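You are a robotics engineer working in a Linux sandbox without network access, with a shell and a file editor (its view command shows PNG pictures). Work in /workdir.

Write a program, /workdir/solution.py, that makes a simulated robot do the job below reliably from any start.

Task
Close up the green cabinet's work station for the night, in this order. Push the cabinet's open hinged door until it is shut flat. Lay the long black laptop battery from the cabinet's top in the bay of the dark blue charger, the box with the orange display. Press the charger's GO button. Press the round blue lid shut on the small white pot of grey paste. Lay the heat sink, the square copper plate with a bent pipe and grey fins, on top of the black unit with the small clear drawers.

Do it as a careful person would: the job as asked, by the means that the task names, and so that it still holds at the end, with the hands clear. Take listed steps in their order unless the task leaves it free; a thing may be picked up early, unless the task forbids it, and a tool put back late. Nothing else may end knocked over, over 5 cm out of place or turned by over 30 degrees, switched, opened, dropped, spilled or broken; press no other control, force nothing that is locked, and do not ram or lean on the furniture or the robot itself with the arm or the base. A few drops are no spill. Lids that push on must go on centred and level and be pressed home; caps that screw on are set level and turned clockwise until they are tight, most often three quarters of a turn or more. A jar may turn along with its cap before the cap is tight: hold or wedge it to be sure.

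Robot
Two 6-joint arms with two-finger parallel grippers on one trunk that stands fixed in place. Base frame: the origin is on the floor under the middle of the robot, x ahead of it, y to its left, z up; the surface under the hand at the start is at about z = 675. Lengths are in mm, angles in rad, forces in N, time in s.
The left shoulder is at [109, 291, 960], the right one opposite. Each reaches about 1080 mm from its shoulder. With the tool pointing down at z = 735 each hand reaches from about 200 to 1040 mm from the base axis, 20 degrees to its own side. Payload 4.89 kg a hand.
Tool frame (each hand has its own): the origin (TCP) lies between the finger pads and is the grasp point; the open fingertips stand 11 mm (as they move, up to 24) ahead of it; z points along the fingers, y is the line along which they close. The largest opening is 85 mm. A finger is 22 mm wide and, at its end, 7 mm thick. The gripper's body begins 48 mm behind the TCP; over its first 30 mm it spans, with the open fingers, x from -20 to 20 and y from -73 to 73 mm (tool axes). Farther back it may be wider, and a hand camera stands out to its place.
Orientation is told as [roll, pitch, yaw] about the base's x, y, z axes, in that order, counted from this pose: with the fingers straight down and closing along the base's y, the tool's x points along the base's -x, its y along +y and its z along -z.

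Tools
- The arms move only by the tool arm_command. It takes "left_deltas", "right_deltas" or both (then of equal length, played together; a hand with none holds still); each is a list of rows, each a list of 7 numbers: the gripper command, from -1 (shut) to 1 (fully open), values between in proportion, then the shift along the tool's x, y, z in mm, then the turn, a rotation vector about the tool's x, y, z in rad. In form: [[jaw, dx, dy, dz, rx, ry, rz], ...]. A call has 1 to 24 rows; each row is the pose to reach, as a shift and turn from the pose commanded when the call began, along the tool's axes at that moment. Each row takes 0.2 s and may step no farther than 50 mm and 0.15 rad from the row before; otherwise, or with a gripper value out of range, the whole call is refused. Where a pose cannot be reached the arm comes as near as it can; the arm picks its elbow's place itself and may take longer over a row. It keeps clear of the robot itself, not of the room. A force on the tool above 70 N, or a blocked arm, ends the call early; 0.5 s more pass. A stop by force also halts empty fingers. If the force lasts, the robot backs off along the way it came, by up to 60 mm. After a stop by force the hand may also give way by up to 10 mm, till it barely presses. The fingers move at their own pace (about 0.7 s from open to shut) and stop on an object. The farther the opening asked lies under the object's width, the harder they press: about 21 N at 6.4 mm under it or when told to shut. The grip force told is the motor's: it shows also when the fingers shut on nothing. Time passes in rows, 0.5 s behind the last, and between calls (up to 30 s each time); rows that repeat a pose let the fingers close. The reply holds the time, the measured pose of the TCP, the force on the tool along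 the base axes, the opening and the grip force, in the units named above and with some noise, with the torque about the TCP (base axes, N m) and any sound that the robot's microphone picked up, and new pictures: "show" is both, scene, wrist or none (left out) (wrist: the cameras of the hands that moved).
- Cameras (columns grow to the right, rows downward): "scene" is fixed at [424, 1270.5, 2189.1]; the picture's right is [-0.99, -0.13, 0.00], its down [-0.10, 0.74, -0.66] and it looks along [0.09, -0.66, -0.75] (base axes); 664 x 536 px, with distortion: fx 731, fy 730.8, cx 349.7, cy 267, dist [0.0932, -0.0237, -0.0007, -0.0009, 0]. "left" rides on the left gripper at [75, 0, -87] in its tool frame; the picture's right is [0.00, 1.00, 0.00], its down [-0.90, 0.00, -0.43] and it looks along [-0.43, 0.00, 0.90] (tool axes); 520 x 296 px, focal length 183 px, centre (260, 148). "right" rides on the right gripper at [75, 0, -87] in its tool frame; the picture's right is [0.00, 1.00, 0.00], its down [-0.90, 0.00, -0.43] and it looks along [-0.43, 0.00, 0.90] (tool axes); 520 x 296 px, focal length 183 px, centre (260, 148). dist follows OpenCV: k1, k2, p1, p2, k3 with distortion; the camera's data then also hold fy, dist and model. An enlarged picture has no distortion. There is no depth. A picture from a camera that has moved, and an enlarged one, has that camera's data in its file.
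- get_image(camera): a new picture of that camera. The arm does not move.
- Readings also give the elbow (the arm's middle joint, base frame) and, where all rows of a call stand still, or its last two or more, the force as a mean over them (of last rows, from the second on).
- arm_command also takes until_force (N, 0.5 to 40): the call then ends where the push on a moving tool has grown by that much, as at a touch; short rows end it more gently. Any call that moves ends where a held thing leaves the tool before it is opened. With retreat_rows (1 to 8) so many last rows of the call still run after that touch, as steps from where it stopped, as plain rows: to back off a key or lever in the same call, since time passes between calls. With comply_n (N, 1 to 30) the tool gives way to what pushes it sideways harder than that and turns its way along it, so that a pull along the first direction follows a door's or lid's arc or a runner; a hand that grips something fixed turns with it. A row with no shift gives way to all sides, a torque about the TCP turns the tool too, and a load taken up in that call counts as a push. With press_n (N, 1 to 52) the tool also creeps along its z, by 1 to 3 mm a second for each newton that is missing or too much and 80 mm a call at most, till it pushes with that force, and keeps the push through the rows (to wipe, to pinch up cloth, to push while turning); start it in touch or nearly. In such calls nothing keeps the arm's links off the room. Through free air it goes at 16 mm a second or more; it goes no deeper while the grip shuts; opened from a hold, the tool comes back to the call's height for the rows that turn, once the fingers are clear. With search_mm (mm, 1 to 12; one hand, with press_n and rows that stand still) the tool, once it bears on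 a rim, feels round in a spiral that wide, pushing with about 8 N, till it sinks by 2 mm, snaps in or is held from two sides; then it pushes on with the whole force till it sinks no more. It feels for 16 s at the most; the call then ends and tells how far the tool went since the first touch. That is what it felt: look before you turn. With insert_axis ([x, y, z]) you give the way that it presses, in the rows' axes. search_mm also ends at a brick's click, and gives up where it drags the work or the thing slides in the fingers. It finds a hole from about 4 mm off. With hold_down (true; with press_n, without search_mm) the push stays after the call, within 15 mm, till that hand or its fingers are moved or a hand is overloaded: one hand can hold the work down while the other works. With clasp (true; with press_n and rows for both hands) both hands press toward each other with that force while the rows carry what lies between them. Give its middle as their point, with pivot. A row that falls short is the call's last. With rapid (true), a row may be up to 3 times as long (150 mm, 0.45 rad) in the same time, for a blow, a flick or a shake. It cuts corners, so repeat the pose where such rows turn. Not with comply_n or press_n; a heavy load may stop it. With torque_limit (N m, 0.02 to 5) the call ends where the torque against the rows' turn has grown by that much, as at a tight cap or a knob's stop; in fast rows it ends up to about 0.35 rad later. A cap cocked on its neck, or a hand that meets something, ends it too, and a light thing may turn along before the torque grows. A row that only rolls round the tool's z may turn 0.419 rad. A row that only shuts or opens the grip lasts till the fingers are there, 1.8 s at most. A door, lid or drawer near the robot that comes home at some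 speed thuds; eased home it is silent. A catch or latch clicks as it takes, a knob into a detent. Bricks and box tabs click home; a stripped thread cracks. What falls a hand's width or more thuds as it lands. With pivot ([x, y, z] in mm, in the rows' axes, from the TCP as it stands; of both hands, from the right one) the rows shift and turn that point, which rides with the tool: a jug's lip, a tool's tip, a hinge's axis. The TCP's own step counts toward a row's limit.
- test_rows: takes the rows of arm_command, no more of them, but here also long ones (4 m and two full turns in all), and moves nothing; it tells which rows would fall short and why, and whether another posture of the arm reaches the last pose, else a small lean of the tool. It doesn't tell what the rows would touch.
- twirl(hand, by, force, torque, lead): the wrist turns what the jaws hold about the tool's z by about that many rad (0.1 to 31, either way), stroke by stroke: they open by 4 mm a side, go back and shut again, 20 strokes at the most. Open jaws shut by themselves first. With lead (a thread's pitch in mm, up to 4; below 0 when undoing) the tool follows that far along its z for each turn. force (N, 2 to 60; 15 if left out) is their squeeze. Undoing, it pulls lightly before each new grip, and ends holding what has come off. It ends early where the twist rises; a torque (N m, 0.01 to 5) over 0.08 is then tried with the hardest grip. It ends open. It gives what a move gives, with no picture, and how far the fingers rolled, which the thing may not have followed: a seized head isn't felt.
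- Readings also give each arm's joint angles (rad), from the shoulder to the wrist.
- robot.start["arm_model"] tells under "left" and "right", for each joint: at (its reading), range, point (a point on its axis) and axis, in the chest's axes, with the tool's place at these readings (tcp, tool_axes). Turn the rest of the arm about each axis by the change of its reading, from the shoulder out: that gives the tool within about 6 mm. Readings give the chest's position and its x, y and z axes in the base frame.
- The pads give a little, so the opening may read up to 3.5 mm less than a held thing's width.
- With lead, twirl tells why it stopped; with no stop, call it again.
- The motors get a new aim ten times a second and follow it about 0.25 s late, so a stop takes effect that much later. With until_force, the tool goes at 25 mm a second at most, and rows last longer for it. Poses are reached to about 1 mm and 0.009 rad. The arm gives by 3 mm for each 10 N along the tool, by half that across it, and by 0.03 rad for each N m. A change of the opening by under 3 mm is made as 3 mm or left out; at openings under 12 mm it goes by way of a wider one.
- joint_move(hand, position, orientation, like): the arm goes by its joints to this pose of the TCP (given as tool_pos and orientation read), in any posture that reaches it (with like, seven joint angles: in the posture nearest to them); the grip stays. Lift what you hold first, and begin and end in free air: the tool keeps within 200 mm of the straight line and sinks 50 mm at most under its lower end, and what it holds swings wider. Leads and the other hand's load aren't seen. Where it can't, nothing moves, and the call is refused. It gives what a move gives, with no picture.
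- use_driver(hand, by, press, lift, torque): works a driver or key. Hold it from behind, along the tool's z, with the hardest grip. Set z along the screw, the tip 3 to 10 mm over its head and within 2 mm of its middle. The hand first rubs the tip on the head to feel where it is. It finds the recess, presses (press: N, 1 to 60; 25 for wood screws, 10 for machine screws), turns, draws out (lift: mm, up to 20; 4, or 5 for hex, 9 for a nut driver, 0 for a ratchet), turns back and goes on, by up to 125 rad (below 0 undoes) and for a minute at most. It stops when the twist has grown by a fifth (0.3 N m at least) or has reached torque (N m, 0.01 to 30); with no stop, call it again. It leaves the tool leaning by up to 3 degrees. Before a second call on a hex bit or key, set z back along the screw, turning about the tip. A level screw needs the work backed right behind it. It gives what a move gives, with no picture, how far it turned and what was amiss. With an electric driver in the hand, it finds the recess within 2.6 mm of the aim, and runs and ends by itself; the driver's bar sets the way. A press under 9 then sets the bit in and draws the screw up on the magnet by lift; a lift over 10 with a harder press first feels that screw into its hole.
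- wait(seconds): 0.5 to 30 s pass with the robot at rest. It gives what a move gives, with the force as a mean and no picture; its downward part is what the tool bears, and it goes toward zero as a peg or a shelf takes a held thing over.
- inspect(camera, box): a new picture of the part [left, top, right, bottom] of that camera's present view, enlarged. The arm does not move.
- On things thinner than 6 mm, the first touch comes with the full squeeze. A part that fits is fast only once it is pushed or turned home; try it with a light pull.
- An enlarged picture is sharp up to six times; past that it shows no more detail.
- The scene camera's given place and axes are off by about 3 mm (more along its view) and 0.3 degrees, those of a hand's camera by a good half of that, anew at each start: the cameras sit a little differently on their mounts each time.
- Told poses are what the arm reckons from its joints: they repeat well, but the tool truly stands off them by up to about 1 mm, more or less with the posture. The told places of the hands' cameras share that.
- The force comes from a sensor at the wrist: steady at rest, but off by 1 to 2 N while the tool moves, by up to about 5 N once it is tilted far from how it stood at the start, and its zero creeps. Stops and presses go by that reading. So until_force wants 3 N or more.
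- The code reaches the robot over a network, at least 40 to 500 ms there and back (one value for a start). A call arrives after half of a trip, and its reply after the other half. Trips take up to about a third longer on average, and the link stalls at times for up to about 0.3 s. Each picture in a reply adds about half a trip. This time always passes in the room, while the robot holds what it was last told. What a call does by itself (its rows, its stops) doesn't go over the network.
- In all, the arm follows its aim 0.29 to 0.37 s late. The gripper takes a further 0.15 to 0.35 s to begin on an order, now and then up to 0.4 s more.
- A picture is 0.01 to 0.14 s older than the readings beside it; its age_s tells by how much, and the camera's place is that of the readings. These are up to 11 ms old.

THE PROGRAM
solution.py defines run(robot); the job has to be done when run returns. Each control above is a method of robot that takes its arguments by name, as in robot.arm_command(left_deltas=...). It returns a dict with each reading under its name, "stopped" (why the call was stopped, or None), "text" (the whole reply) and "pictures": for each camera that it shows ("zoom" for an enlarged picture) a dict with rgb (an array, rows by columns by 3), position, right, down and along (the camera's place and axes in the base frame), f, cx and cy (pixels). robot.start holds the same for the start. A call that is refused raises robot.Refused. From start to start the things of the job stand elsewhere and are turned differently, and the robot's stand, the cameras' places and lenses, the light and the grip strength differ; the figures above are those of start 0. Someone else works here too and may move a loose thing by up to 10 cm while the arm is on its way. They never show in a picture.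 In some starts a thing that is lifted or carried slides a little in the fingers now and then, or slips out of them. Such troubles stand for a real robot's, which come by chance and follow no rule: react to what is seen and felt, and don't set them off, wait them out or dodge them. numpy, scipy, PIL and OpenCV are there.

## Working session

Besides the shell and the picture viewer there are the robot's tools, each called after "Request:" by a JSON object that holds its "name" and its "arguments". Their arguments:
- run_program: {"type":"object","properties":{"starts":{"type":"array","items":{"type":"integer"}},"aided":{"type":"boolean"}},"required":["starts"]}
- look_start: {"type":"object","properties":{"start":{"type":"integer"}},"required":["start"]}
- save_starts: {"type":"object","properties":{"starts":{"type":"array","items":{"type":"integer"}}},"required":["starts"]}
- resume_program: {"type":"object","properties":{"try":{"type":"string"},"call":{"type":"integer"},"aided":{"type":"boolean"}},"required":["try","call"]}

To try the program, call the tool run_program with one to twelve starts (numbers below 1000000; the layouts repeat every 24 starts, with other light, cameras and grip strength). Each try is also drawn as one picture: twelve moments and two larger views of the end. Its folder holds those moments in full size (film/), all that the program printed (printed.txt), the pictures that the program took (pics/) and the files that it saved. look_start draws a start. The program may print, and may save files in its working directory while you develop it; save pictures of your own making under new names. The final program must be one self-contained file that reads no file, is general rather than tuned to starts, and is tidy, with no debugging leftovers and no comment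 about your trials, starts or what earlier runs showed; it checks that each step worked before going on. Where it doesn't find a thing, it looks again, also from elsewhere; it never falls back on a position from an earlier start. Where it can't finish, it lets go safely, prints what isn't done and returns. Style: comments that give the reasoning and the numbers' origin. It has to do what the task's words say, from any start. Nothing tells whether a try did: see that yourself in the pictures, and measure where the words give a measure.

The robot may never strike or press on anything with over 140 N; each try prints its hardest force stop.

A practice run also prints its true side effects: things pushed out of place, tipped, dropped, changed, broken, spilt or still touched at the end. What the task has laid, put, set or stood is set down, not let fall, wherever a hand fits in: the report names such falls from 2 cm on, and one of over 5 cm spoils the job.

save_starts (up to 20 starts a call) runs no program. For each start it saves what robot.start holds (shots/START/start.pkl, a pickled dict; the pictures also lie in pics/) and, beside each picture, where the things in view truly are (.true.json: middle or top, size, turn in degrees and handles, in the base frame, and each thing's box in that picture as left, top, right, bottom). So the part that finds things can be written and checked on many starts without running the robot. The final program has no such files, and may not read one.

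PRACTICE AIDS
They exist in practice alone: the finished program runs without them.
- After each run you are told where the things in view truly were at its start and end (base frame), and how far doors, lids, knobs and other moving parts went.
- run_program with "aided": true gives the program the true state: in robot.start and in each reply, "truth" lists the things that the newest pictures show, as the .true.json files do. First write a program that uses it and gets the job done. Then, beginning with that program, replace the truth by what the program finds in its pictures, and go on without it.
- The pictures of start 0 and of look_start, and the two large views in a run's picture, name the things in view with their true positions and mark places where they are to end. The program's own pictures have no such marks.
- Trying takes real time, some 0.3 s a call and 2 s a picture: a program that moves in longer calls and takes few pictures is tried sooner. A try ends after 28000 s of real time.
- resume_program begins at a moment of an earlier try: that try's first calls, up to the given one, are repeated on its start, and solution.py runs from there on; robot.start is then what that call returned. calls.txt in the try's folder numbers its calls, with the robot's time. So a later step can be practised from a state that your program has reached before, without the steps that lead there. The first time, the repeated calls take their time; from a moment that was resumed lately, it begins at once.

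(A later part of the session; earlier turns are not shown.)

Request:
{"name": "run_program", "arguments": {"starts": [28,32,34,36,38,39,40,41], "aided": true}}

```text
start 28: the program ran to its end; ended at 191 s after 118 calls; force stops 0; side effects: none; picture: runs/016_start28/film.png
truly, at the start (base frame, mm): green cabinet left door middle [436.0, 243.0, 341.0], turned to 15.0 degrees (shut 0.0, open 100.0); high-capacity spare battery middle [797.0, 33.0, 684.0], turned -114.0 degrees; battery charger bay top [654.0, 50.0, 693.0], turned -90.0 degrees; charge button middle [606.0, -30.0, 707.0], slid to -0.0 (shut 0.0, open 2.0); thermal paste pot middle [719.0, 228.0, 685.0], turned -47.0 degrees; copper heat sink middle [962.0, 266.0, 680.0], turned -59.0 degrees; small parts cabinet top top [920.0, -140.0, 975.0], turned -90.0 degrees
truly, at the end (base frame, mm): green cabinet left door middle [485.0, 238.0, 341.0], turned to -0.0 degrees (shut 0.0, open 100.0); high-capacity spare battery middle [652.0, 53.0, 703.0], turned -90.0 degrees; battery charger bay top [654.0, 54.0, 693.0], turned -90.0 degrees; charge button middle [606.0, -26.0, 707.0], slid to -0.0 (shut 0.0, open 2.0); thermal paste pot middle [721.0, 227.0, 685.0], turned -47.0 degrees; copper heat sink middle [914.0, -23.0, 980.0], turned 1.0 degrees; small parts cabinet top top [920.0, -140.0, 975.0], turned -90.0 degrees; paste pot lid middle [721.0, 227.0, 693.0], turned -90.0 degrees; top left small parts cabinet drawer middle [915.0, 5.0, 923.0], slid to 0.0 (shut 0.0, open 125.0); plastic paste spreader middle [583.0, 264.0, 678.0], turned -10.0 degrees; second left small parts cabinet drawer middle [915.0, 5.0, 850.0], slid to 0.0 (shut 0.0, open 125.0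); battery charger middle [637.0, 54.0, 690.0], turned -90.0 degrees; top second small parts cabinet drawer middle [915.0, -92.0, 923.0], slid to 0.0 (shut 0.0, open 125.0); wireless card middle [881.0, 5.0, 761.0], turned -90.0 degrees; battery charger plug middle [1044.0, 150.0, 860.0], turned -90.0 degrees; third left small parts cabinet drawer middle [915.0, 5.0, 777.0], slid to 0.0 (shut 0.0, open 125.0)
truly, parts that move: green cabinet left door turns from 0 (shut) to 100 (open) degrees: 15 at the start, -0 to 15 on the way, -0 at the end; charge button slides from 0 (shut) to 2 (open) mm: -0 at the start, -0 to 1.4 on the way, -0 at the end; top left small parts cabinet drawer slides from 0 (shut) to 125 (open) mm: 0 at the start, 0 to 0 on the way, 0 at the end; second left small parts cabinet drawer slides from 0 (shut) to 125 (open) mm: 0 at the start, 0 to 0 on the way, 0 at the end; top second small parts cabinet drawer slides from 0 (shut) to 125 (open) mm: 0 at the start, 0 to 0 on the way, 0 at the end; green cabinet right door turns from 0 (shut) to 100 (open) degrees: 0 at the start, 0 to 0 on the way, 0 at the end; third left small parts cabinet drawer slides from 0 (shut) to 125 (open) mm: 0 at the start, 0 to 0 on the way, 0 at the end; second second small parts cabinet drawer slides from 0 (shut) to 125 (open) mm: 0 at the start, 0 to 0 on the way, 0 at the end
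All done.

start 32: the program ran to its end; ended at 450 s after 284 calls; force stops 0; side effects: none; picture: runs/016_start32/film.png
truly, at the start (base frame, mm): green cabinet left door middle [436.0, 243.0, 341.0], turned to 15.0 degrees (shut 0.0, open 100.0); high-capacity spare battery middle [803.0, 39.0, 688.0], turned -85.0 degrees; battery charger bay top [655.0, 50.0, 693.0], turned -90.0 degrees; charge button middle [606.0, -30.0, 707.0], slid to -0.0 (shut 0.0, open 2.0); thermal paste pot middle [751.0, 219.0, 685.0], turned -177.0 degrees; copper heat sink middle [954.0, 262.0, 680.0], turned -15.0 degrees; small parts cabinet top top [920.0, -140.0, 975.0], turned -90.0 degrees
truly, at the end (base frame, mm): green cabinet left door middle [485.0, 238.0, 341.0], turned to -0.0 degrees (shut 0.0, open 100.0); high-capacity spare battery middle [771.0, 65.0, 688.0], turned -87.0 degrees; battery charger bay top [650.0, 50.0, 693.0], turned -88.0 degrees; charge button middle [604.0, -32.0, 707.0], slid to -0.0 (shut 0.0, open 2.0); thermal paste pot middle [751.0, 219.0, 685.0], turned -177.0 degrees; copper heat sink middle [954.0, 262.0, 680.0], turned -15.0 degrees; small parts cabinet top top [920.0, -140.0, 975.0], turned -90.0 degrees; battery charger cord middle [904.0, 146.0, 703.0]; third left small parts cabinet drawer middle [915.0, 5.0, 777.0], slid to 0.0 (shut 0.0, open 125.0); battery charger middle [633.0, 49.0, 690.0], turned -88.0 degrees; second left small parts cabinet drawer middle [915.0, 5.0, 850.0], slid to 0.0 (shut 0.0, open 125.0); bottom left small parts cabinet drawer middle [915.0, 5.0, 704.0], slid to 0.0 (shut 0.0, open 125.0); laptop processor middle [876.0, -92.0, 761.0], turned -90.0 degrees;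 top left small parts cabinet drawer middle [915.0, 5.0, 923.0], slid to 0.0 (shut 0.0, open 125.0); third second small parts cabinet drawer middle [915.0, -92.0, 777.0], slid to 0.0 (shut 0.0, open 125.0); second second small parts cabinet drawer middle [915.0, -92.0, 850.0], slid to 0.0 (shut 0.0, open 125.0)
truly, parts that move: green cabinet left door turns from 0 (shut) to 100 (open) degrees: 15 at the start, -0 to 15 on the way, -0 at the end; charge button slides from 0 (shut) to 2 (open) mm: -0 at the start, -0 to -0 on the way, -0 at the end; top left small parts cabinet drawer slides from 0 (shut) to 125 (open) mm: 0 at the start, 0 to 0 on the way, 0 at the end; second left small parts cabinet drawer slides from 0 (shut) to 125 (open) mm: 0 at the start, 0 to 0 on the way, 0 at the end; green cabinet right door turns from 0 (shut) to 100 (open) degrees: 0 at the start, 0 to 0 on the way, 0 at the end; top second small parts cabinet drawer slides from 0 (shut) to 125 (open) mm: 0 at the start, 0 to 0 on the way, 0 at the end; third left small parts cabinet drawer slides from 0 (shut) to 125 (open) mm: 0 at the start, 0 to 0 on the way, 0 at the end; second second small parts cabinet drawer slides from 0 (shut) to 125 (open) mm: 0 at the start, 0 to 0 on the way, 0 at the end
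lay the battery in the charger: the battery doesn't go into the bay
lay the battery in the charger: the battery doesn't go into the bay
lay the battery in the charger: the battery doesn't go into the bay
lay the battery in the charger: the battery doesn't go into the bay
lay the battery in the charger: the battery doesn't go into the bay
lay the battery in the charger: the battery slipped out of the fingers
lay the battery in the charger: the battery doesn't go into the bay
lay the battery in the charger: the battery slipped out of the fingers
Not done: lay the battery in the charger, press GO, press the lid on the pot, lay the heat sink on the unit, withdraw

start 34: the program ran to its end; ended at 305 s after 168 calls; force stops 0; side effects: none; picture: runs/016_start34/film.png
truly, at the start (base frame, mm): green cabinet left door middle [436.0, 243.0, 341.0], turned to 15.0 degrees (shut 0.0, open 100.0); high-capacity spare battery middle [880.0, 98.0, 684.0], turned 6.0 degrees; battery charger bay top [655.0, 50.0, 693.0], turned -90.0 degrees; charge button middle [606.0, -30.0, 707.0], slid to -0.0 (shut 0.0, open 2.0); thermal paste pot middle [520.0, 186.0, 685.0], turned 60.0 degrees; copper heat sink middle [968.0, 261.0, 680.0], turned -68.0 degrees; small parts cabinet top top [920.0, -140.0, 975.0], turned -90.0 degrees
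truly, at the end (base frame, mm): green cabinet left door middle [485.0, 238.0, 341.0], turned to -0.0 degrees (shut 0.0, open 100.0); high-capacity spare battery middle [655.0, 53.0, 703.0], turned -90.0 degrees; battery charger bay top [655.0, 54.0, 693.0], turned -90.0 degrees; charge button middle [606.0, -25.0, 707.0], slid to -0.0 (shut 0.0, open 2.0); thermal paste pot middle [521.0, 185.0, 685.0], turned 60.0 degrees; copper heat sink middle [929.0, -75.0, 980.0], turned -134.0 degrees; small parts cabinet top top [920.0, -140.0, 975.0], turned -90.0 degrees; top left small parts cabinet drawer middle [915.0, 5.0, 923.0], slid to 0.0 (shut 0.0, open 125.0); paste pot lid middle [521.0, 185.0, 693.0], turned -54.0 degrees; plastic paste spreader middle [583.0, 264.0, 678.0], turned -10.0 degrees; second left small parts cabinet drawer middle [915.0, 5.0, 850.0], slid to 0.0 (shut 0.0, open 125.0); battery charger middle [638.0, 54.0, 690.0], turned -90.0 degrees; top second small parts cabinet drawer middle [915.0, -92.0, 923.0], slid to 0.0 (shut 0.0, open 125.0); battery charger plug middle [1044.0, 150.0, 860.0], turned -90.0 degrees; third left small parts cabinet drawer middle [915.0, 5.0, 777.0], slid to 0.0 (shut 0.0, open 125.0)
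truly, parts that move: green cabinet left door turns from 0 (shut) to 100 (open) degrees: 15 at the start, -0 to 15 on the way, -0 at the end; charge button slides from 0 (shut) to 2 (open) mm: -0 at the start, -0 to 1.5 on the way, -0 at the end; top left small parts cabinet drawer slides from 0 (shut) to 125 (open) mm: 0 at the start, 0 to 0 on the way, 0 at the end; second left small parts cabinet drawer slides from 0 (shut) to 125 (open) mm: 0 at the start, 0 to 0 on the way, 0 at the end; green cabinet right door turns from 0 (shut) to 100 (open) degrees: 0 at the start, 0 to 0 on the way, 0 at the end; top second small parts cabinet drawer slides from 0 (shut) to 125 (open) mm: 0 at the start, 0 to 0 on the way, 0 at the end; third left small parts cabinet drawer slides from 0 (shut) to 125 (open) mm: 0 at the start, 0 to 0 on the way, 0 at the end; second second small parts cabinet drawer slides from 0 (shut) to 125 (open) mm: 0 at the start, 0 to 0 on the way, 0 at the end
lay the battery in the charger: the battery doesn't go into the bay
lay the heat sink on the unit: the heat sink slipped out of the fingers
All done.

start 36: the program ran to its end; ended at 285 s after 161 calls; force stops 0; side effects: none; picture: runs/016_start36/film.png
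truly, at the start (base frame, mm): green cabinet left door middle [436.0, 293.0, 341.0], turned to 15.0 degrees (shut 0.0, open 100.0); high-capacity spare battery middle [944.0, 142.0, 684.0], turned -5.0 degrees; battery charger bay top [655.0, 100.0, 693.0], turned -90.0 degrees; charge button middle [606.0, 20.0, 707.0], slid to -0.0 (shut 0.0, open 2.0); thermal paste pot middle [700.0, 300.0, 685.0], turned -90.0 degrees; copper heat sink middle [842.0, 308.0, 680.0], turned 8.0 degrees; small parts cabinet top top [920.0, -90.0, 975.0], turned -90.0 degrees
truly, at the end (base frame, mm): green cabinet left door middle [485.0, 288.0, 341.0], turned to -0.0 degrees (shut 0.0, open 100.0); high-capacity spare battery middle [654.0, 101.0, 703.0], turned -89.0 degrees; battery charger bay top [655.0, 102.0, 693.0], turned -90.0 degrees; charge button middle [607.0, 22.0, 707.0], slid to -0.0 (shut 0.0, open 2.0); thermal paste pot middle [702.0, 298.0, 685.0], turned -89.0 degrees; copper heat sink middle [911.0, -35.0, 980.0], turned 45.0 degrees; paste pot lid middle [702.0, 298.0, 693.0], turned -90.0 degrees; top left small parts cabinet drawer middle [915.0, 56.0, 923.0], slid to 0.0 (shut 0.0, open 125.0); plastic paste spreader middle [582.0, 315.0, 678.0], turned -10.0 degrees; battery charger middle [638.0, 102.0, 690.0], turned -90.0 degrees; second left small parts cabinet drawer middle [915.0, 56.0, 850.0], slid to 0.0 (shut 0.0, open 125.0); top second small parts cabinet drawer middle [915.0, -41.0, 923.0], slid to 0.0 (shut 0.0, open 125.0); battery charger plug middle [1044.0, 200.0, 860.0], turned -90.0 degrees
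truly, parts that move: green cabinet left door turns from 0 (shut) to 100 (open) degrees: 15 at the start, -0 to 15 on the way, -0 at the end; charge button slides from 0 (shut) to 2 (open) mm: -0 at the start, -0 to 1.5 on the way, -0 at the end; top left small parts cabinet drawer slides from 0 (shut) to 125 (open) mm: 0 at the start, 0 to 0 on the way, 0 at the end; second left small parts cabinet drawer slides from 0 (shut) to 125 (open) mm: 0 at the start, 0 to 0 on the way, 0 at the end; green cabinet right door turns from 0 (shut) to 100 (open) degrees: 0 at the start, 0 to 0 on the way, 0 at the end; top second small parts cabinet drawer slides from 0 (shut) to 125 (open) mm: 0 at the start, 0 to 0 on the way, 0 at the end; third left small parts cabinet drawer slides from 0 (shut) to 125 (open) mm: 0 at the start, 0 to 0 on the way, 0 at the end; second second small parts cabinet drawer slides from 0 (shut) to 125 (open) mm: 0 at the start, 0 to 0 on the way, 0 at the end
lay the battery in the charger: the battery doesn't go into the bay
All done.

start 38: the program ran to its end; ended at 253 s after 164 calls; force stops 0; side effects: none; picture: runs/016_start38/film.png
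truly, at the start (base frame, mm): green cabinet left door middle [436.0, 343.0, 341.0], turned to 15.0 degrees (shut 0.0, open 100.0); high-capacity spare battery middle [782.0, 99.0, 687.0], turned -84.0 degrees; battery charger bay top [655.0, 150.0, 693.0], turned -90.0 degrees; charge button middle [606.0, 70.0, 707.0], slid to -0.0 (shut 0.0, open 2.0); thermal paste pot middle [683.0, 324.0, 685.0], turned 19.0 degrees; copper heat sink middle [841.0, 365.0, 680.0], turned -171.0 degrees; small parts cabinet top top [920.0, -40.0, 975.0], turned -90.0 degrees
truly, at the end (base frame, mm): green cabinet left door middle [485.0, 338.0, 341.0], turned to -0.0 degrees (shut 0.0, open 100.0); high-capacity spare battery middle [653.0, 154.0, 703.0], turned -90.0 degrees; battery charger bay top [655.0, 154.0, 693.0], turned -90.0 degrees; charge button middle [607.0, 73.0, 707.0], slid to -0.0 (shut 0.0, open 2.0); thermal paste pot middle [685.0, 324.0, 685.0], turned 19.0 degrees; copper heat sink middle [930.0, 18.0, 980.0], turned -134.0 degrees; paste pot lid middle [685.0, 324.0, 693.0], turned -93.0 degrees; top left small parts cabinet drawer middle [915.0, 105.0, 923.0], slid to 0.0 (shut 0.0, open 125.0); plastic paste spreader middle [583.0, 364.0, 678.0], turned -10.0 degrees; battery charger middle [638.0, 154.0, 690.0], turned -90.0 degrees; second left small parts cabinet drawer middle [915.0, 105.0, 850.0], slid to 0.0 (shut 0.0, open 125.0); top second small parts cabinet drawer middle [915.0, 8.0, 923.0], slid to 0.0 (shut 0.0, open 125.0); wireless card middle [881.0, 105.0, 761.0], turned -90.0 degrees
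truly, parts that move: green cabinet left door turns from 0 (shut) to 100 (open) degrees: 15 at the start, -0 to 15 on the way, -0 at the end; charge button slides from 0 (shut) to 2 (open) mm: -0 at the start, -0 to 1.5 on the way, -0 at the end; top left small parts cabinet drawer slides from 0 (shut) to 125 (open) mm: 0 at the start, 0 to 0 on the way, 0 at the end; second left small parts cabinet drawer slides from 0 (shut) to 125 (open) mm: 0 at the start, 0 to 0 on the way, 0 at the end; green cabinet right door turns from 0 (shut) to 100 (open) degrees: 0 at the start, 0 to 0 on the way, 0 at the end; top second small parts cabinet drawer slides from 0 (shut) to 125 (open) mm: 0 at the start, 0 to 0 on the way, 0 at the end; third left small parts cabinet drawer slides from 0 (shut) to 125 (open) mm: 0 at the start, 0 to 0 on the way, 0 at the end; second second small parts cabinet drawer slides from 0 (shut) to 125 (open) mm: 0 at the start, 0 to 0 on the way, 0 at the end
lay the battery in the charger: the battery doesn't go into the bay
press the lid on the pot: the lid doesn't sit down on the pot
All done.

start 39: the program ran to its end; ended at 612 s after 290 calls; force stops 0; side effects: none; picture: runs/016_start39/film.png
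truly, at the start (base frame, mm): green cabinet left door middle [436.0, 343.0, 341.0], turned to 15.0 degrees (shut 0.0, open 100.0); high-capacity spare battery middle [763.0, 96.0, 687.0], turned 90.0 degrees; battery charger bay top [655.0, 150.0, 693.0], turned -90.0 degrees; charge button middle [606.0, 70.0, 707.0], slid to -0.0 (shut 0.0, open 2.0); thermal paste pot middle [805.0, 348.0, 685.0], turned 111.0 degrees; copper heat sink middle [971.0, 364.0, 680.0], turned -56.0 degrees; small parts cabinet top top [920.0, -40.0, 975.0], turned -90.0 degrees
truly, at the end (base frame, mm): green cabinet left door middle [485.0, 338.0, 341.0], turned to -0.0 degrees (shut 0.0, open 100.0); high-capacity spare battery middle [657.0, 147.0, 703.0], turned -90.0 degrees; battery charger bay top [655.0, 147.0, 693.0], turned -90.0 degrees; charge button middle [606.0, 67.0, 707.0], slid to -0.0 (shut 0.0, open 2.0); thermal paste pot middle [805.0, 347.0, 685.0], turned 112.0 degrees; copper heat sink middle [973.0, 369.0, 680.0], turned -60.0 degrees; small parts cabinet top top [920.0, -40.0, 975.0], turned -90.0 degrees; paste pot lid middle [805.0, 347.0, 693.0], turned -90.0 degrees; battery charger cord middle [910.0, 244.0, 703.0]; battery charger plug middle [1044.0, 250.0, 860.0], turned -90.0 degrees; third left small parts cabinet drawer middle [915.0, 105.0, 777.0], slid to 0.0 (shut 0.0, open 125.0); two-gigabyte memory module middle [917.0, 122.0, 688.0], turned 0.0 degrees; wireless card middle [881.0, 105.0, 761.0], turned -90.0 degrees; second left small parts cabinet drawer middle [915.0, 105.0, 850.0], slid to 0.0 (shut 0.0, open 125.0); bottom left small parts cabinet drawer middle [915.0, 105.0, 704.0], slid to 0.0 (shut 0.0, open 125.0); top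 left small parts cabinet drawer middle [915.0, 105.0, 923.0], slid to 0.0 (shut 0.0, open 125.0)
truly, parts that move: green cabinet left door turns from 0 (shut) to 100 (open) degrees: 15 at the start, -0 to 15 on the way, -0 at the end; charge button slides from 0 (shut) to 2 (open) mm: -0 at the start, -0 to 1.4 on the way, -0 at the end; top left small parts cabinet drawer slides from 0 (shut) to 125 (open) mm: 0 at the start, 0 to 0 on the way, 0 at the end; second left small parts cabinet drawer slides from 0 (shut) to 125 (open) mm: 0 at the start, 0 to 0 on the way, 0 at the end; green cabinet right door turns from 0 (shut) to 100 (open) degrees: 0 at the start, 0 to 0 on the way, 0 at the end; top second small parts cabinet drawer slides from 0 (shut) to 125 (open) mm: 0 at the start, 0 to 0 on the way, 0 at the end; third left small parts cabinet drawer slides from 0 (shut) to 125 (open) mm: 0 at the start, 0 to 0 on the way, 0 at the end; second second small parts cabinet drawer slides from 0 (shut) to 125 (open) mm: 0 at the start, 0 to 0 on the way, 0 at the end
lay the battery in the charger: the battery doesn't go into the bay
lay the battery in the charger: the battery doesn't go into the bay
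lay the heat sink on the unit: the heat sink slipped out of the fingers
lay the heat sink on the unit: no free way for the arm
lay the heat sink on the unit: the heat sink slipped out of the fingers
lay the heat sink on the unit: no free way for the arm
lay the heat sink on the unit: no free way for the arm
lay the heat sink on the unit: no free way for the arm
lay the heat sink on the unit: no free way for the arm
lay the heat sink on the unit: no free way for the arm
Not done: lay the heat sink on the unit, withdraw

start 40: the program ran to its end; ended at 249 s after 131 calls; force stops 0; side effects: none; picture: runs/016_start40/film.png
truly, at the start (base frame, mm): green cabinet left door middle [436.0, 393.0, 341.0], turned to 15.0 degrees (shut 0.0, open 100.0); high-capacity spare battery middle [797.0, 183.0, 684.0], turned -114.0 degrees; battery charger bay top [654.0, 200.0, 693.0], turned -90.0 degrees; charge button middle [606.0, 120.0, 707.0], slid to -0.0 (shut 0.0, open 2.0); thermal paste pot middle [699.0, 377.0, 685.0], turned -53.0 degrees; copper heat sink middle [830.0, 413.0, 680.0], turned -91.0 degrees; small parts cabinet top top [920.0, 10.0, 975.0], turned -90.0 degrees
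truly, at the end (base frame, mm): green cabinet left door middle [485.0, 388.0, 341.0], turned to -0.0 degrees (shut 0.0, open 100.0); high-capacity spare battery middle [652.0, 204.0, 703.0], turned -89.0 degrees; battery charger bay top [654.0, 205.0, 693.0], turned -89.0 degrees; charge button middle [607.0, 124.0, 707.0], slid to -0.0 (shut 0.0, open 2.0); thermal paste pot middle [700.0, 377.0, 685.0], turned -53.0 degrees; copper heat sink middle [929.0, 73.0, 980.0], turned -134.0 degrees; small parts cabinet top top [920.0, 10.0, 975.0], turned -90.0 degrees; paste pot lid middle [700.0, 377.0, 693.0], turned -90.0 degrees; top left small parts cabinet drawer middle [915.0, 155.0, 923.0], slid to 0.0 (shut 0.0, open 125.0); plastic paste spreader middle [583.0, 414.0, 678.0], turned -10.0 degrees; second left small parts cabinet drawer middle [915.0, 155.0, 850.0], slid to 0.0 (shut 0.0, open 125.0); battery charger middle [637.0, 205.0, 690.0], turned -89.0 degrees; wireless card middle [881.0, 155.0, 761.0], turned -90.0 degrees; top second small parts cabinet drawer middle [915.0, 58.0, 923.0], slid to 0.0 (shut 0.0, open 125.0); battery charger plug middle [1044.0, 300.0, 860.0], turned -90.0 degrees; third left small parts cabinet drawer middle [915.0, 155.0, 777.0], slid to 0.0 (shut 0.0, open 125.0)
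truly, parts that move: green cabinet left door turns from 0 (shut) to 100 (open) degrees: 15 at the start, -0 to 15 on the way, -0 at the end; charge button slides from 0 (shut) to 2 (open) mm: -0 at the start, -0 to 1.5 on the way, -0 at the end; top left small parts cabinet drawer slides from 0 (shut) to 125 (open) mm: 0 at the start, 0 to 0 on the way, 0 at the end; second left small parts cabinet drawer slides from 0 (shut) to 125 (open) mm: 0 at the start, 0 to 0 on the way, 0 at the end; green cabinet right door turns from 0 (shut) to 100 (open) degrees: 0 at the start, 0 to 0 on the way, 0 at the end; top second small parts cabinet drawer slides from 0 (shut) to 125 (open) mm: 0 at the start, 0 to 0 on the way, 0 at the end; third left small parts cabinet drawer slides from 0 (shut) to 125 (open) mm: 0 at the start, 0 to 0 on the way, 0 at the end; second second small parts cabinet drawer slides from 0 (shut) to 125 (open) mm: 0 at the start, 0 to 0 on the way, 0 at the end
lay the heat sink on the unit: the fingers didn't close on the heat sink
All done.

start 41: the program ran to its end; ended at 214 s after 117 calls; force stops 0; side effects: none; picture: runs/016_start41/film.png
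truly, at the start (base frame, mm): green cabinet left door middle [436.0, 343.0, 341.0], turned to 15.0 degrees (shut 0.0, open 100.0); high-capacity spare battery middle [788.0, 107.0, 687.0], turned 101.0 degrees; battery charger bay top [655.0, 150.0, 693.0], turned -90.0 degrees; charge button middle [606.0, 70.0, 707.0], slid to -0.0 (shut 0.0, open 2.0); thermal paste pot middle [737.0, 321.0, 685.0], turned -140.0 degrees; copper heat sink middle [909.0, 362.0, 680.0], turned -146.0 degrees; small parts cabinet top top [920.0, -40.0, 975.0], turned -90.0 degrees
truly, at the end (base frame, mm): green cabinet left door middle [485.0, 338.0, 341.0], turned to -0.0 degrees (shut 0.0, open 100.0); high-capacity spare battery middle [656.0, 148.0, 703.0], turned -90.0 degrees; battery charger bay top [655.0, 147.0, 693.0], turned -90.0 degrees; charge button middle [605.0, 67.0, 707.0], slid to -0.0 (shut 0.0, open 2.0); thermal paste pot middle [738.0, 321.0, 685.0], turned -140.0 degrees; copper heat sink middle [932.0, 24.0, 980.0], turned -134.0 degrees; small parts cabinet top top [920.0, -40.0, 975.0], turned -90.0 degrees; paste pot lid middle [738.0, 321.0, 693.0], turned -90.0 degrees; top left small parts cabinet drawer middle [915.0, 105.0, 923.0], slid to 0.0 (shut 0.0, open 125.0); plastic paste spreader middle [583.0, 364.0, 678.0], turned -10.0 degrees; second left small parts cabinet drawer middle [915.0, 105.0, 850.0], slid to 0.0 (shut 0.0, open 125.0); battery charger middle [638.0, 147.0, 690.0], turned -90.0 degrees; wireless card middle [881.0, 105.0, 761.0], turned -90.0 degrees; top second small parts cabinet drawer middle [915.0, 8.0, 923.0], slid to 0.0 (shut 0.0, open 125.0); battery charger plug middle [1044.0, 250.0, 860.0], turned -90.0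 degrees
truly, parts that move: green cabinet left door turns from 0 (shut) to 100 (open) degrees: 15 at the start, -0 to 15 on the way, -0 at the end; charge button slides from 0 (shut) to 2 (open) mm: -0 at the start, -0 to 1.5 on the way, -0 at the end; top left small parts cabinet drawer slides from 0 (shut) to 125 (open) mm: 0 at the start, 0 to 0 on the way, 0 at the end; second left small parts cabinet drawer slides from 0 (shut) to 125 (open) mm: 0 at the start, 0 to 0 on the way, 0 at the end; top second small parts cabinet drawer slides from 0 (shut) to 125 (open) mm: 0 at the start, 0 to 0 on the way, 0 at the end; green cabinet right door turns from 0 (shut) to 100 (open) degrees: 0 at the start, 0 to 0 on the way, 0 at the end; third left small parts cabinet drawer slides from 0 (shut) to 125 (open) mm: 0 at the start, 0 to 0 on the way, 0 at the end; second second small parts cabinet drawer slides from 0 (shut) to 125 (open) mm: 0 at the start, 0 to 0 on the way, 0 at the end
All done.
```

```bash
cd /workdir && wc -l dev/main.py && cat dev/lg.sh && ls runs | tail -12 && sh dev/lg.sh 016_start32 "align>" 60
```

```text
1236 dev/main.py
# lg.sh run from-pattern nlines
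sed -n "/$2/,\$p" runs/$1/log.txt | head -${3:-40} | sed -E "s/(seat_battery|close_pot|shelve_sink)>//; s/\{'camera.*//; s/>move//; s/locate>measure>//" | cut -c1-${4:-150}
015_start36
015_start37
015_start38
015_start39
016_start28
016_start32
016_start34
016_start36
016_start38
016_start39
016_start40
016_start41
45 lower_battery>align>look inspect 
      fit battery [654.1 83.1 724.5 -0.1 -2.1 -89.9] err [-0.9  1.5  9. ] yaw -90.0 tilt 2
      fit charger [636.2 52.0 674.9 -0.0 -0.0 -0.3] err [-1.8  2.  -0.1] yaw -90.0 tilt 0
46 77.4 lower_battery 2 [653.5 59.7 737.4 0.2 -15.0 -90.2] F [0.0, 0.5, -4.0] w 50.0 44.7 
47 79.0 lower_battery>feel 6 [654.8 59.7 728.8 0.2 -15.4 -90.2] F [1.1, 0.1, -1.6] w 50.0 44.7 TOUCH
48 79.9 lower_battery 1 [652.4 60.1 737.5 0.2 -14.5 -90.2] F [0.6, 0.2, -4.6] w 50.0 44.6 
49 80.9 lower_battery 1 [655.8 59.2 737.3 0.2 -14.5 -90.2] F [-0.1, 0.3, -3.6] w 50.0 44.7 
50 82.5 lower_battery>feel 6 [656.1 58.9 729.2 0.1 -15.2 -90.3] F [1.1, -0.9, -2.9] w 50.0 44.6 TOUCH
51 83.4 lower_battery 1 [656.6 60.5 737.9 0.4 -14.4 -89.8] F [0.5, -0.5, -4.0] w 50.0 45.0 
52 84.3 lower_battery 1 [650.7 60.3 737.9 0.5 -14.5 -89.8] F [1.0, -0.2, -4.0] w 50.0 44.5 
53 85.7 lower_battery>feel 6 [651.0 60.1 731.8 0.4 -14.4 -89.8] F [0.2, 0.3, -3.7] w 50.0 44.5 TOUCH
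54 86.6 lower_battery 1 [649.7 59.2 738.2 0.0 -15.0 -90.2] F [-0.3, 0.2, -4.4] w 50.0 44.3 
55 87.5 lower_battery 1 [658.4 59.4 738.2 0.1 -15.0 -90.2] F [-0.5, -0.1, -3.7] w 50.0 44.7 
56 88.9 lower_battery>feel 6 [658.4 59.2 732.2 0.0 -15.0 -90.2] F [0.5, -0.2, -3.7] w 50.0 44.6 TOUCH
57 89.8 lower_battery 1 [659.9 59.4 738.5 0.0 -15.0 -90.2] F [-0.1, -0.1, -4.5] w 50.0 44.7 
58 90.8 lower_battery 1 [648.2 59.7 737.9 0.0 -15.0 -90.2] F [0.9, -0.1, -4.2] w 50.0 44.5 
59 92.2 lower_battery>feel 6 [648.3 60.0 732.1 0.0 -14.9 -90.2] F [0.6, 0.3, -2.7] w 50.0 44.6 TOUCH
60 93.1 lower_battery 1 [646.9 58.6 738.1 0.6 -15.2 -89.9] F [0.9, -0.2, -4.6] w 50.0 44.0 
!! lay the battery in the charger: the battery doesn't go into the bay
61 94.2 recover>set_back 2 [646.9 58.4 767.9 0.6 -15.2 -89.9] F [0.4, -0.2, -4.8] w 50.0 44.5 
62 96.1 recover>set_back>travel 6 [776.1 85.8 772.8 0.6 -10.1 -85.3] F [0.4, -0.4, -3.4] w 50.0 44.7 
63 100.8 recover>set_back>feel 21 [776.6 84.9 706.1 0.3 -11.2 -85.4] F [0.5, -0.1, -2.1] w 50.0 44.4 TOUCH
64 102.5 recover>set_back>release>grip 3 [775.8 84.9 705.5 0.6 -10.2 -85.0] F [0.6, -0.1, -0.8] w 62.3 0.0 
65 103.4 recover>set_back>release 1 [774.5 83.8 749.9 1.1 -9.4 -85.0] F [0.7, 0.3, -1.8] w 62.3 0.1 
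66 104.5 recover 2 [771.2 90.2 798.8 1.5 -8.4 -84.6] F [0.8, -0.2, -1.0] w 62.3 0.0 
67 107.7 survey>overview>travel 12 [638.9 221.4 1058.6 0.9 -0.6 0.2] F [0.7, -0.4, -1.1] w 62.3 0.1 
68 109.6 survey>overview>travel>grip 3 [638.7 221.6 1059.0 1.0 -0.5 0.2] F [0.5, -0.2, -0.8] w 85.3 0.1 
69 survey>overview>look get_image 
      search charger [635.9 48.9 675.0 0.0 0.0 0.0] err [-2.1 -1.1  0. ] yaw -90.0 tilt 0
      search battery [773.4 66.4 675.0 0.0 0.0 92.0] err [-4.6 -0.6 -3.5] yaw -85.0 tilt 2
      search pot [748.4 216.4 675.0 0.0 0.0 0.0] err [-2.6 -2.6  0. ] yaw -177.0 tilt 0
      search lid [698.4 316.4 675.0 0.0 0.0 0.0] err [-1.6 -3.6  0. ] yaw -90.0 tilt 0
      search heat sink [915.9 233.9 675.0 0.0 0.0 345.0] err [-1.5 -1.6  0.5] yaw -15.0 tilt 0
70 113.8 locate>travel 6 [673.6 29.5 877.2 0.0 5.1 -29.8] F [-0.2, 0.5, 0.7] w 85.3 0.1 
71 look inspect 
      search charger [635.3 48.3 675.0 0.0 0.0 0.0] err [-2.7 -1.7  0. ] yaw -90.0 tilt 0
      search charger [635.3 48.3 675.0 0.0 0.0 0.0] err [-2.7 -1.7  0. ] yaw -90.0 tilt 0
      fit charger [635.3 49.2 675.9 -0.1 0.0 -0.2] err [-2.7 -0.8  0.9] yaw -90.0 tilt 0
72 119.5 locate>travel 15 [772.1 112.2 846.5 0.0 4.8 90.1] F [0.4, 0.6, -1.1] w 85.3 0.0 
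73 look inspect 
      search battery [779.4 66.4 675.0 0.0 0.0 96.0] err [ 1.4 -0.6 -3.5] yaw -85.0 tilt 2
      search battery [779.4 66.4 675.0 0.0 0.0 96.0] err [ 1.4 -0.6 -3.5] yaw -85.0 tilt 2
      fit battery [778.4 68.4 675.0 0.4 -0.1 94.9] err [ 0.5  1.3 -3.5] yaw -85.0 tilt 2
74 125.5 lower_battery>take>travel 24 [716.4 82.2 783.4 -0.5 0.5 -77.5] F [-0.1, 0.0, -0.1] w 66.2 0.0 
75 126.9 lower_battery>take>travel 3 [776.7 81.1 780.8 -0.5 0.0 -84.8] F [-0.2, 0.1, -0.4] w 66.2 0.0 
76 lower_battery>take>measure>look inspect 
      search battery [776.6 68.4 675.0 0.0 0.0 96.0] err [-1.4  1.4 -3.5] yaw -85.0 tilt 2
      search battery [776.6 68.4 675.0 0.0 0.0 96.0] err [-1.4  1.4 -3.5] yaw -85.0 tilt 2
      fit battery [776.1 69.0 676.9 0.9 -0.3 95.0] err [-1.8  2.  -1.6] yaw -85.0 tilt 2
77 128.6 lower_battery>take>close_on 3 [774.9 81.5 730.7 -0.4 0.0 -84.8] F [0.0, -0.7, 0.4] w 66.2 0.1 
78 130.9 lower_battery>take>close_on>feel 8 [774.2 81.7 700.4 -0.4 0.0 -84.8] F [-0.5, 0.3, -0.1] w 66.2 0.3 
79 132.9 lower_battery>take>close_on>grip 3 [774.8 81.6 700.2 -0.3 0.0 -84.9] F [-0.2, -0.3, 0.3] w 50.0 44.8 
80 134.7 lower_battery>take>lift 4 [773.6 82.3 728.1 -0.3 0.1 -84.8] F [0.3, 0.3, -4.1] w 50.0 44.6 
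81 lower_battery>take>lift>look get_image 
      fit battery [772.9 69.9 706.5 -0.1 1.8 -85.3] err [-1.   1.6  0. ] yaw -85.0 tilt 2
82 136.9 lower_battery>carry>travel 6 [652.2 97.9 740.1 -0.7 -1.5 -89.6] F [1.0, 0.1, -3.4] w 50.0 44.4 
83 lower_battery>align>look inspect 
      fit battery [653.0 82.9 728.2 -0.5 -0.2 -89.9] err [ 1.1 -0.  13.7] yaw -90.0 tilt 3
      fit charger [635.8 51.9 675.0 -0.0 0.0 -0.3] err [-2.2  1.9 -0. ] yaw -90.0 tilt 0
84 138.3 lower_battery 2 [650.5 58.3 732.2 -0.4 -6.0 -90.0] F [0.1, 0.7, -1.5] w 50.0 44.2 
```

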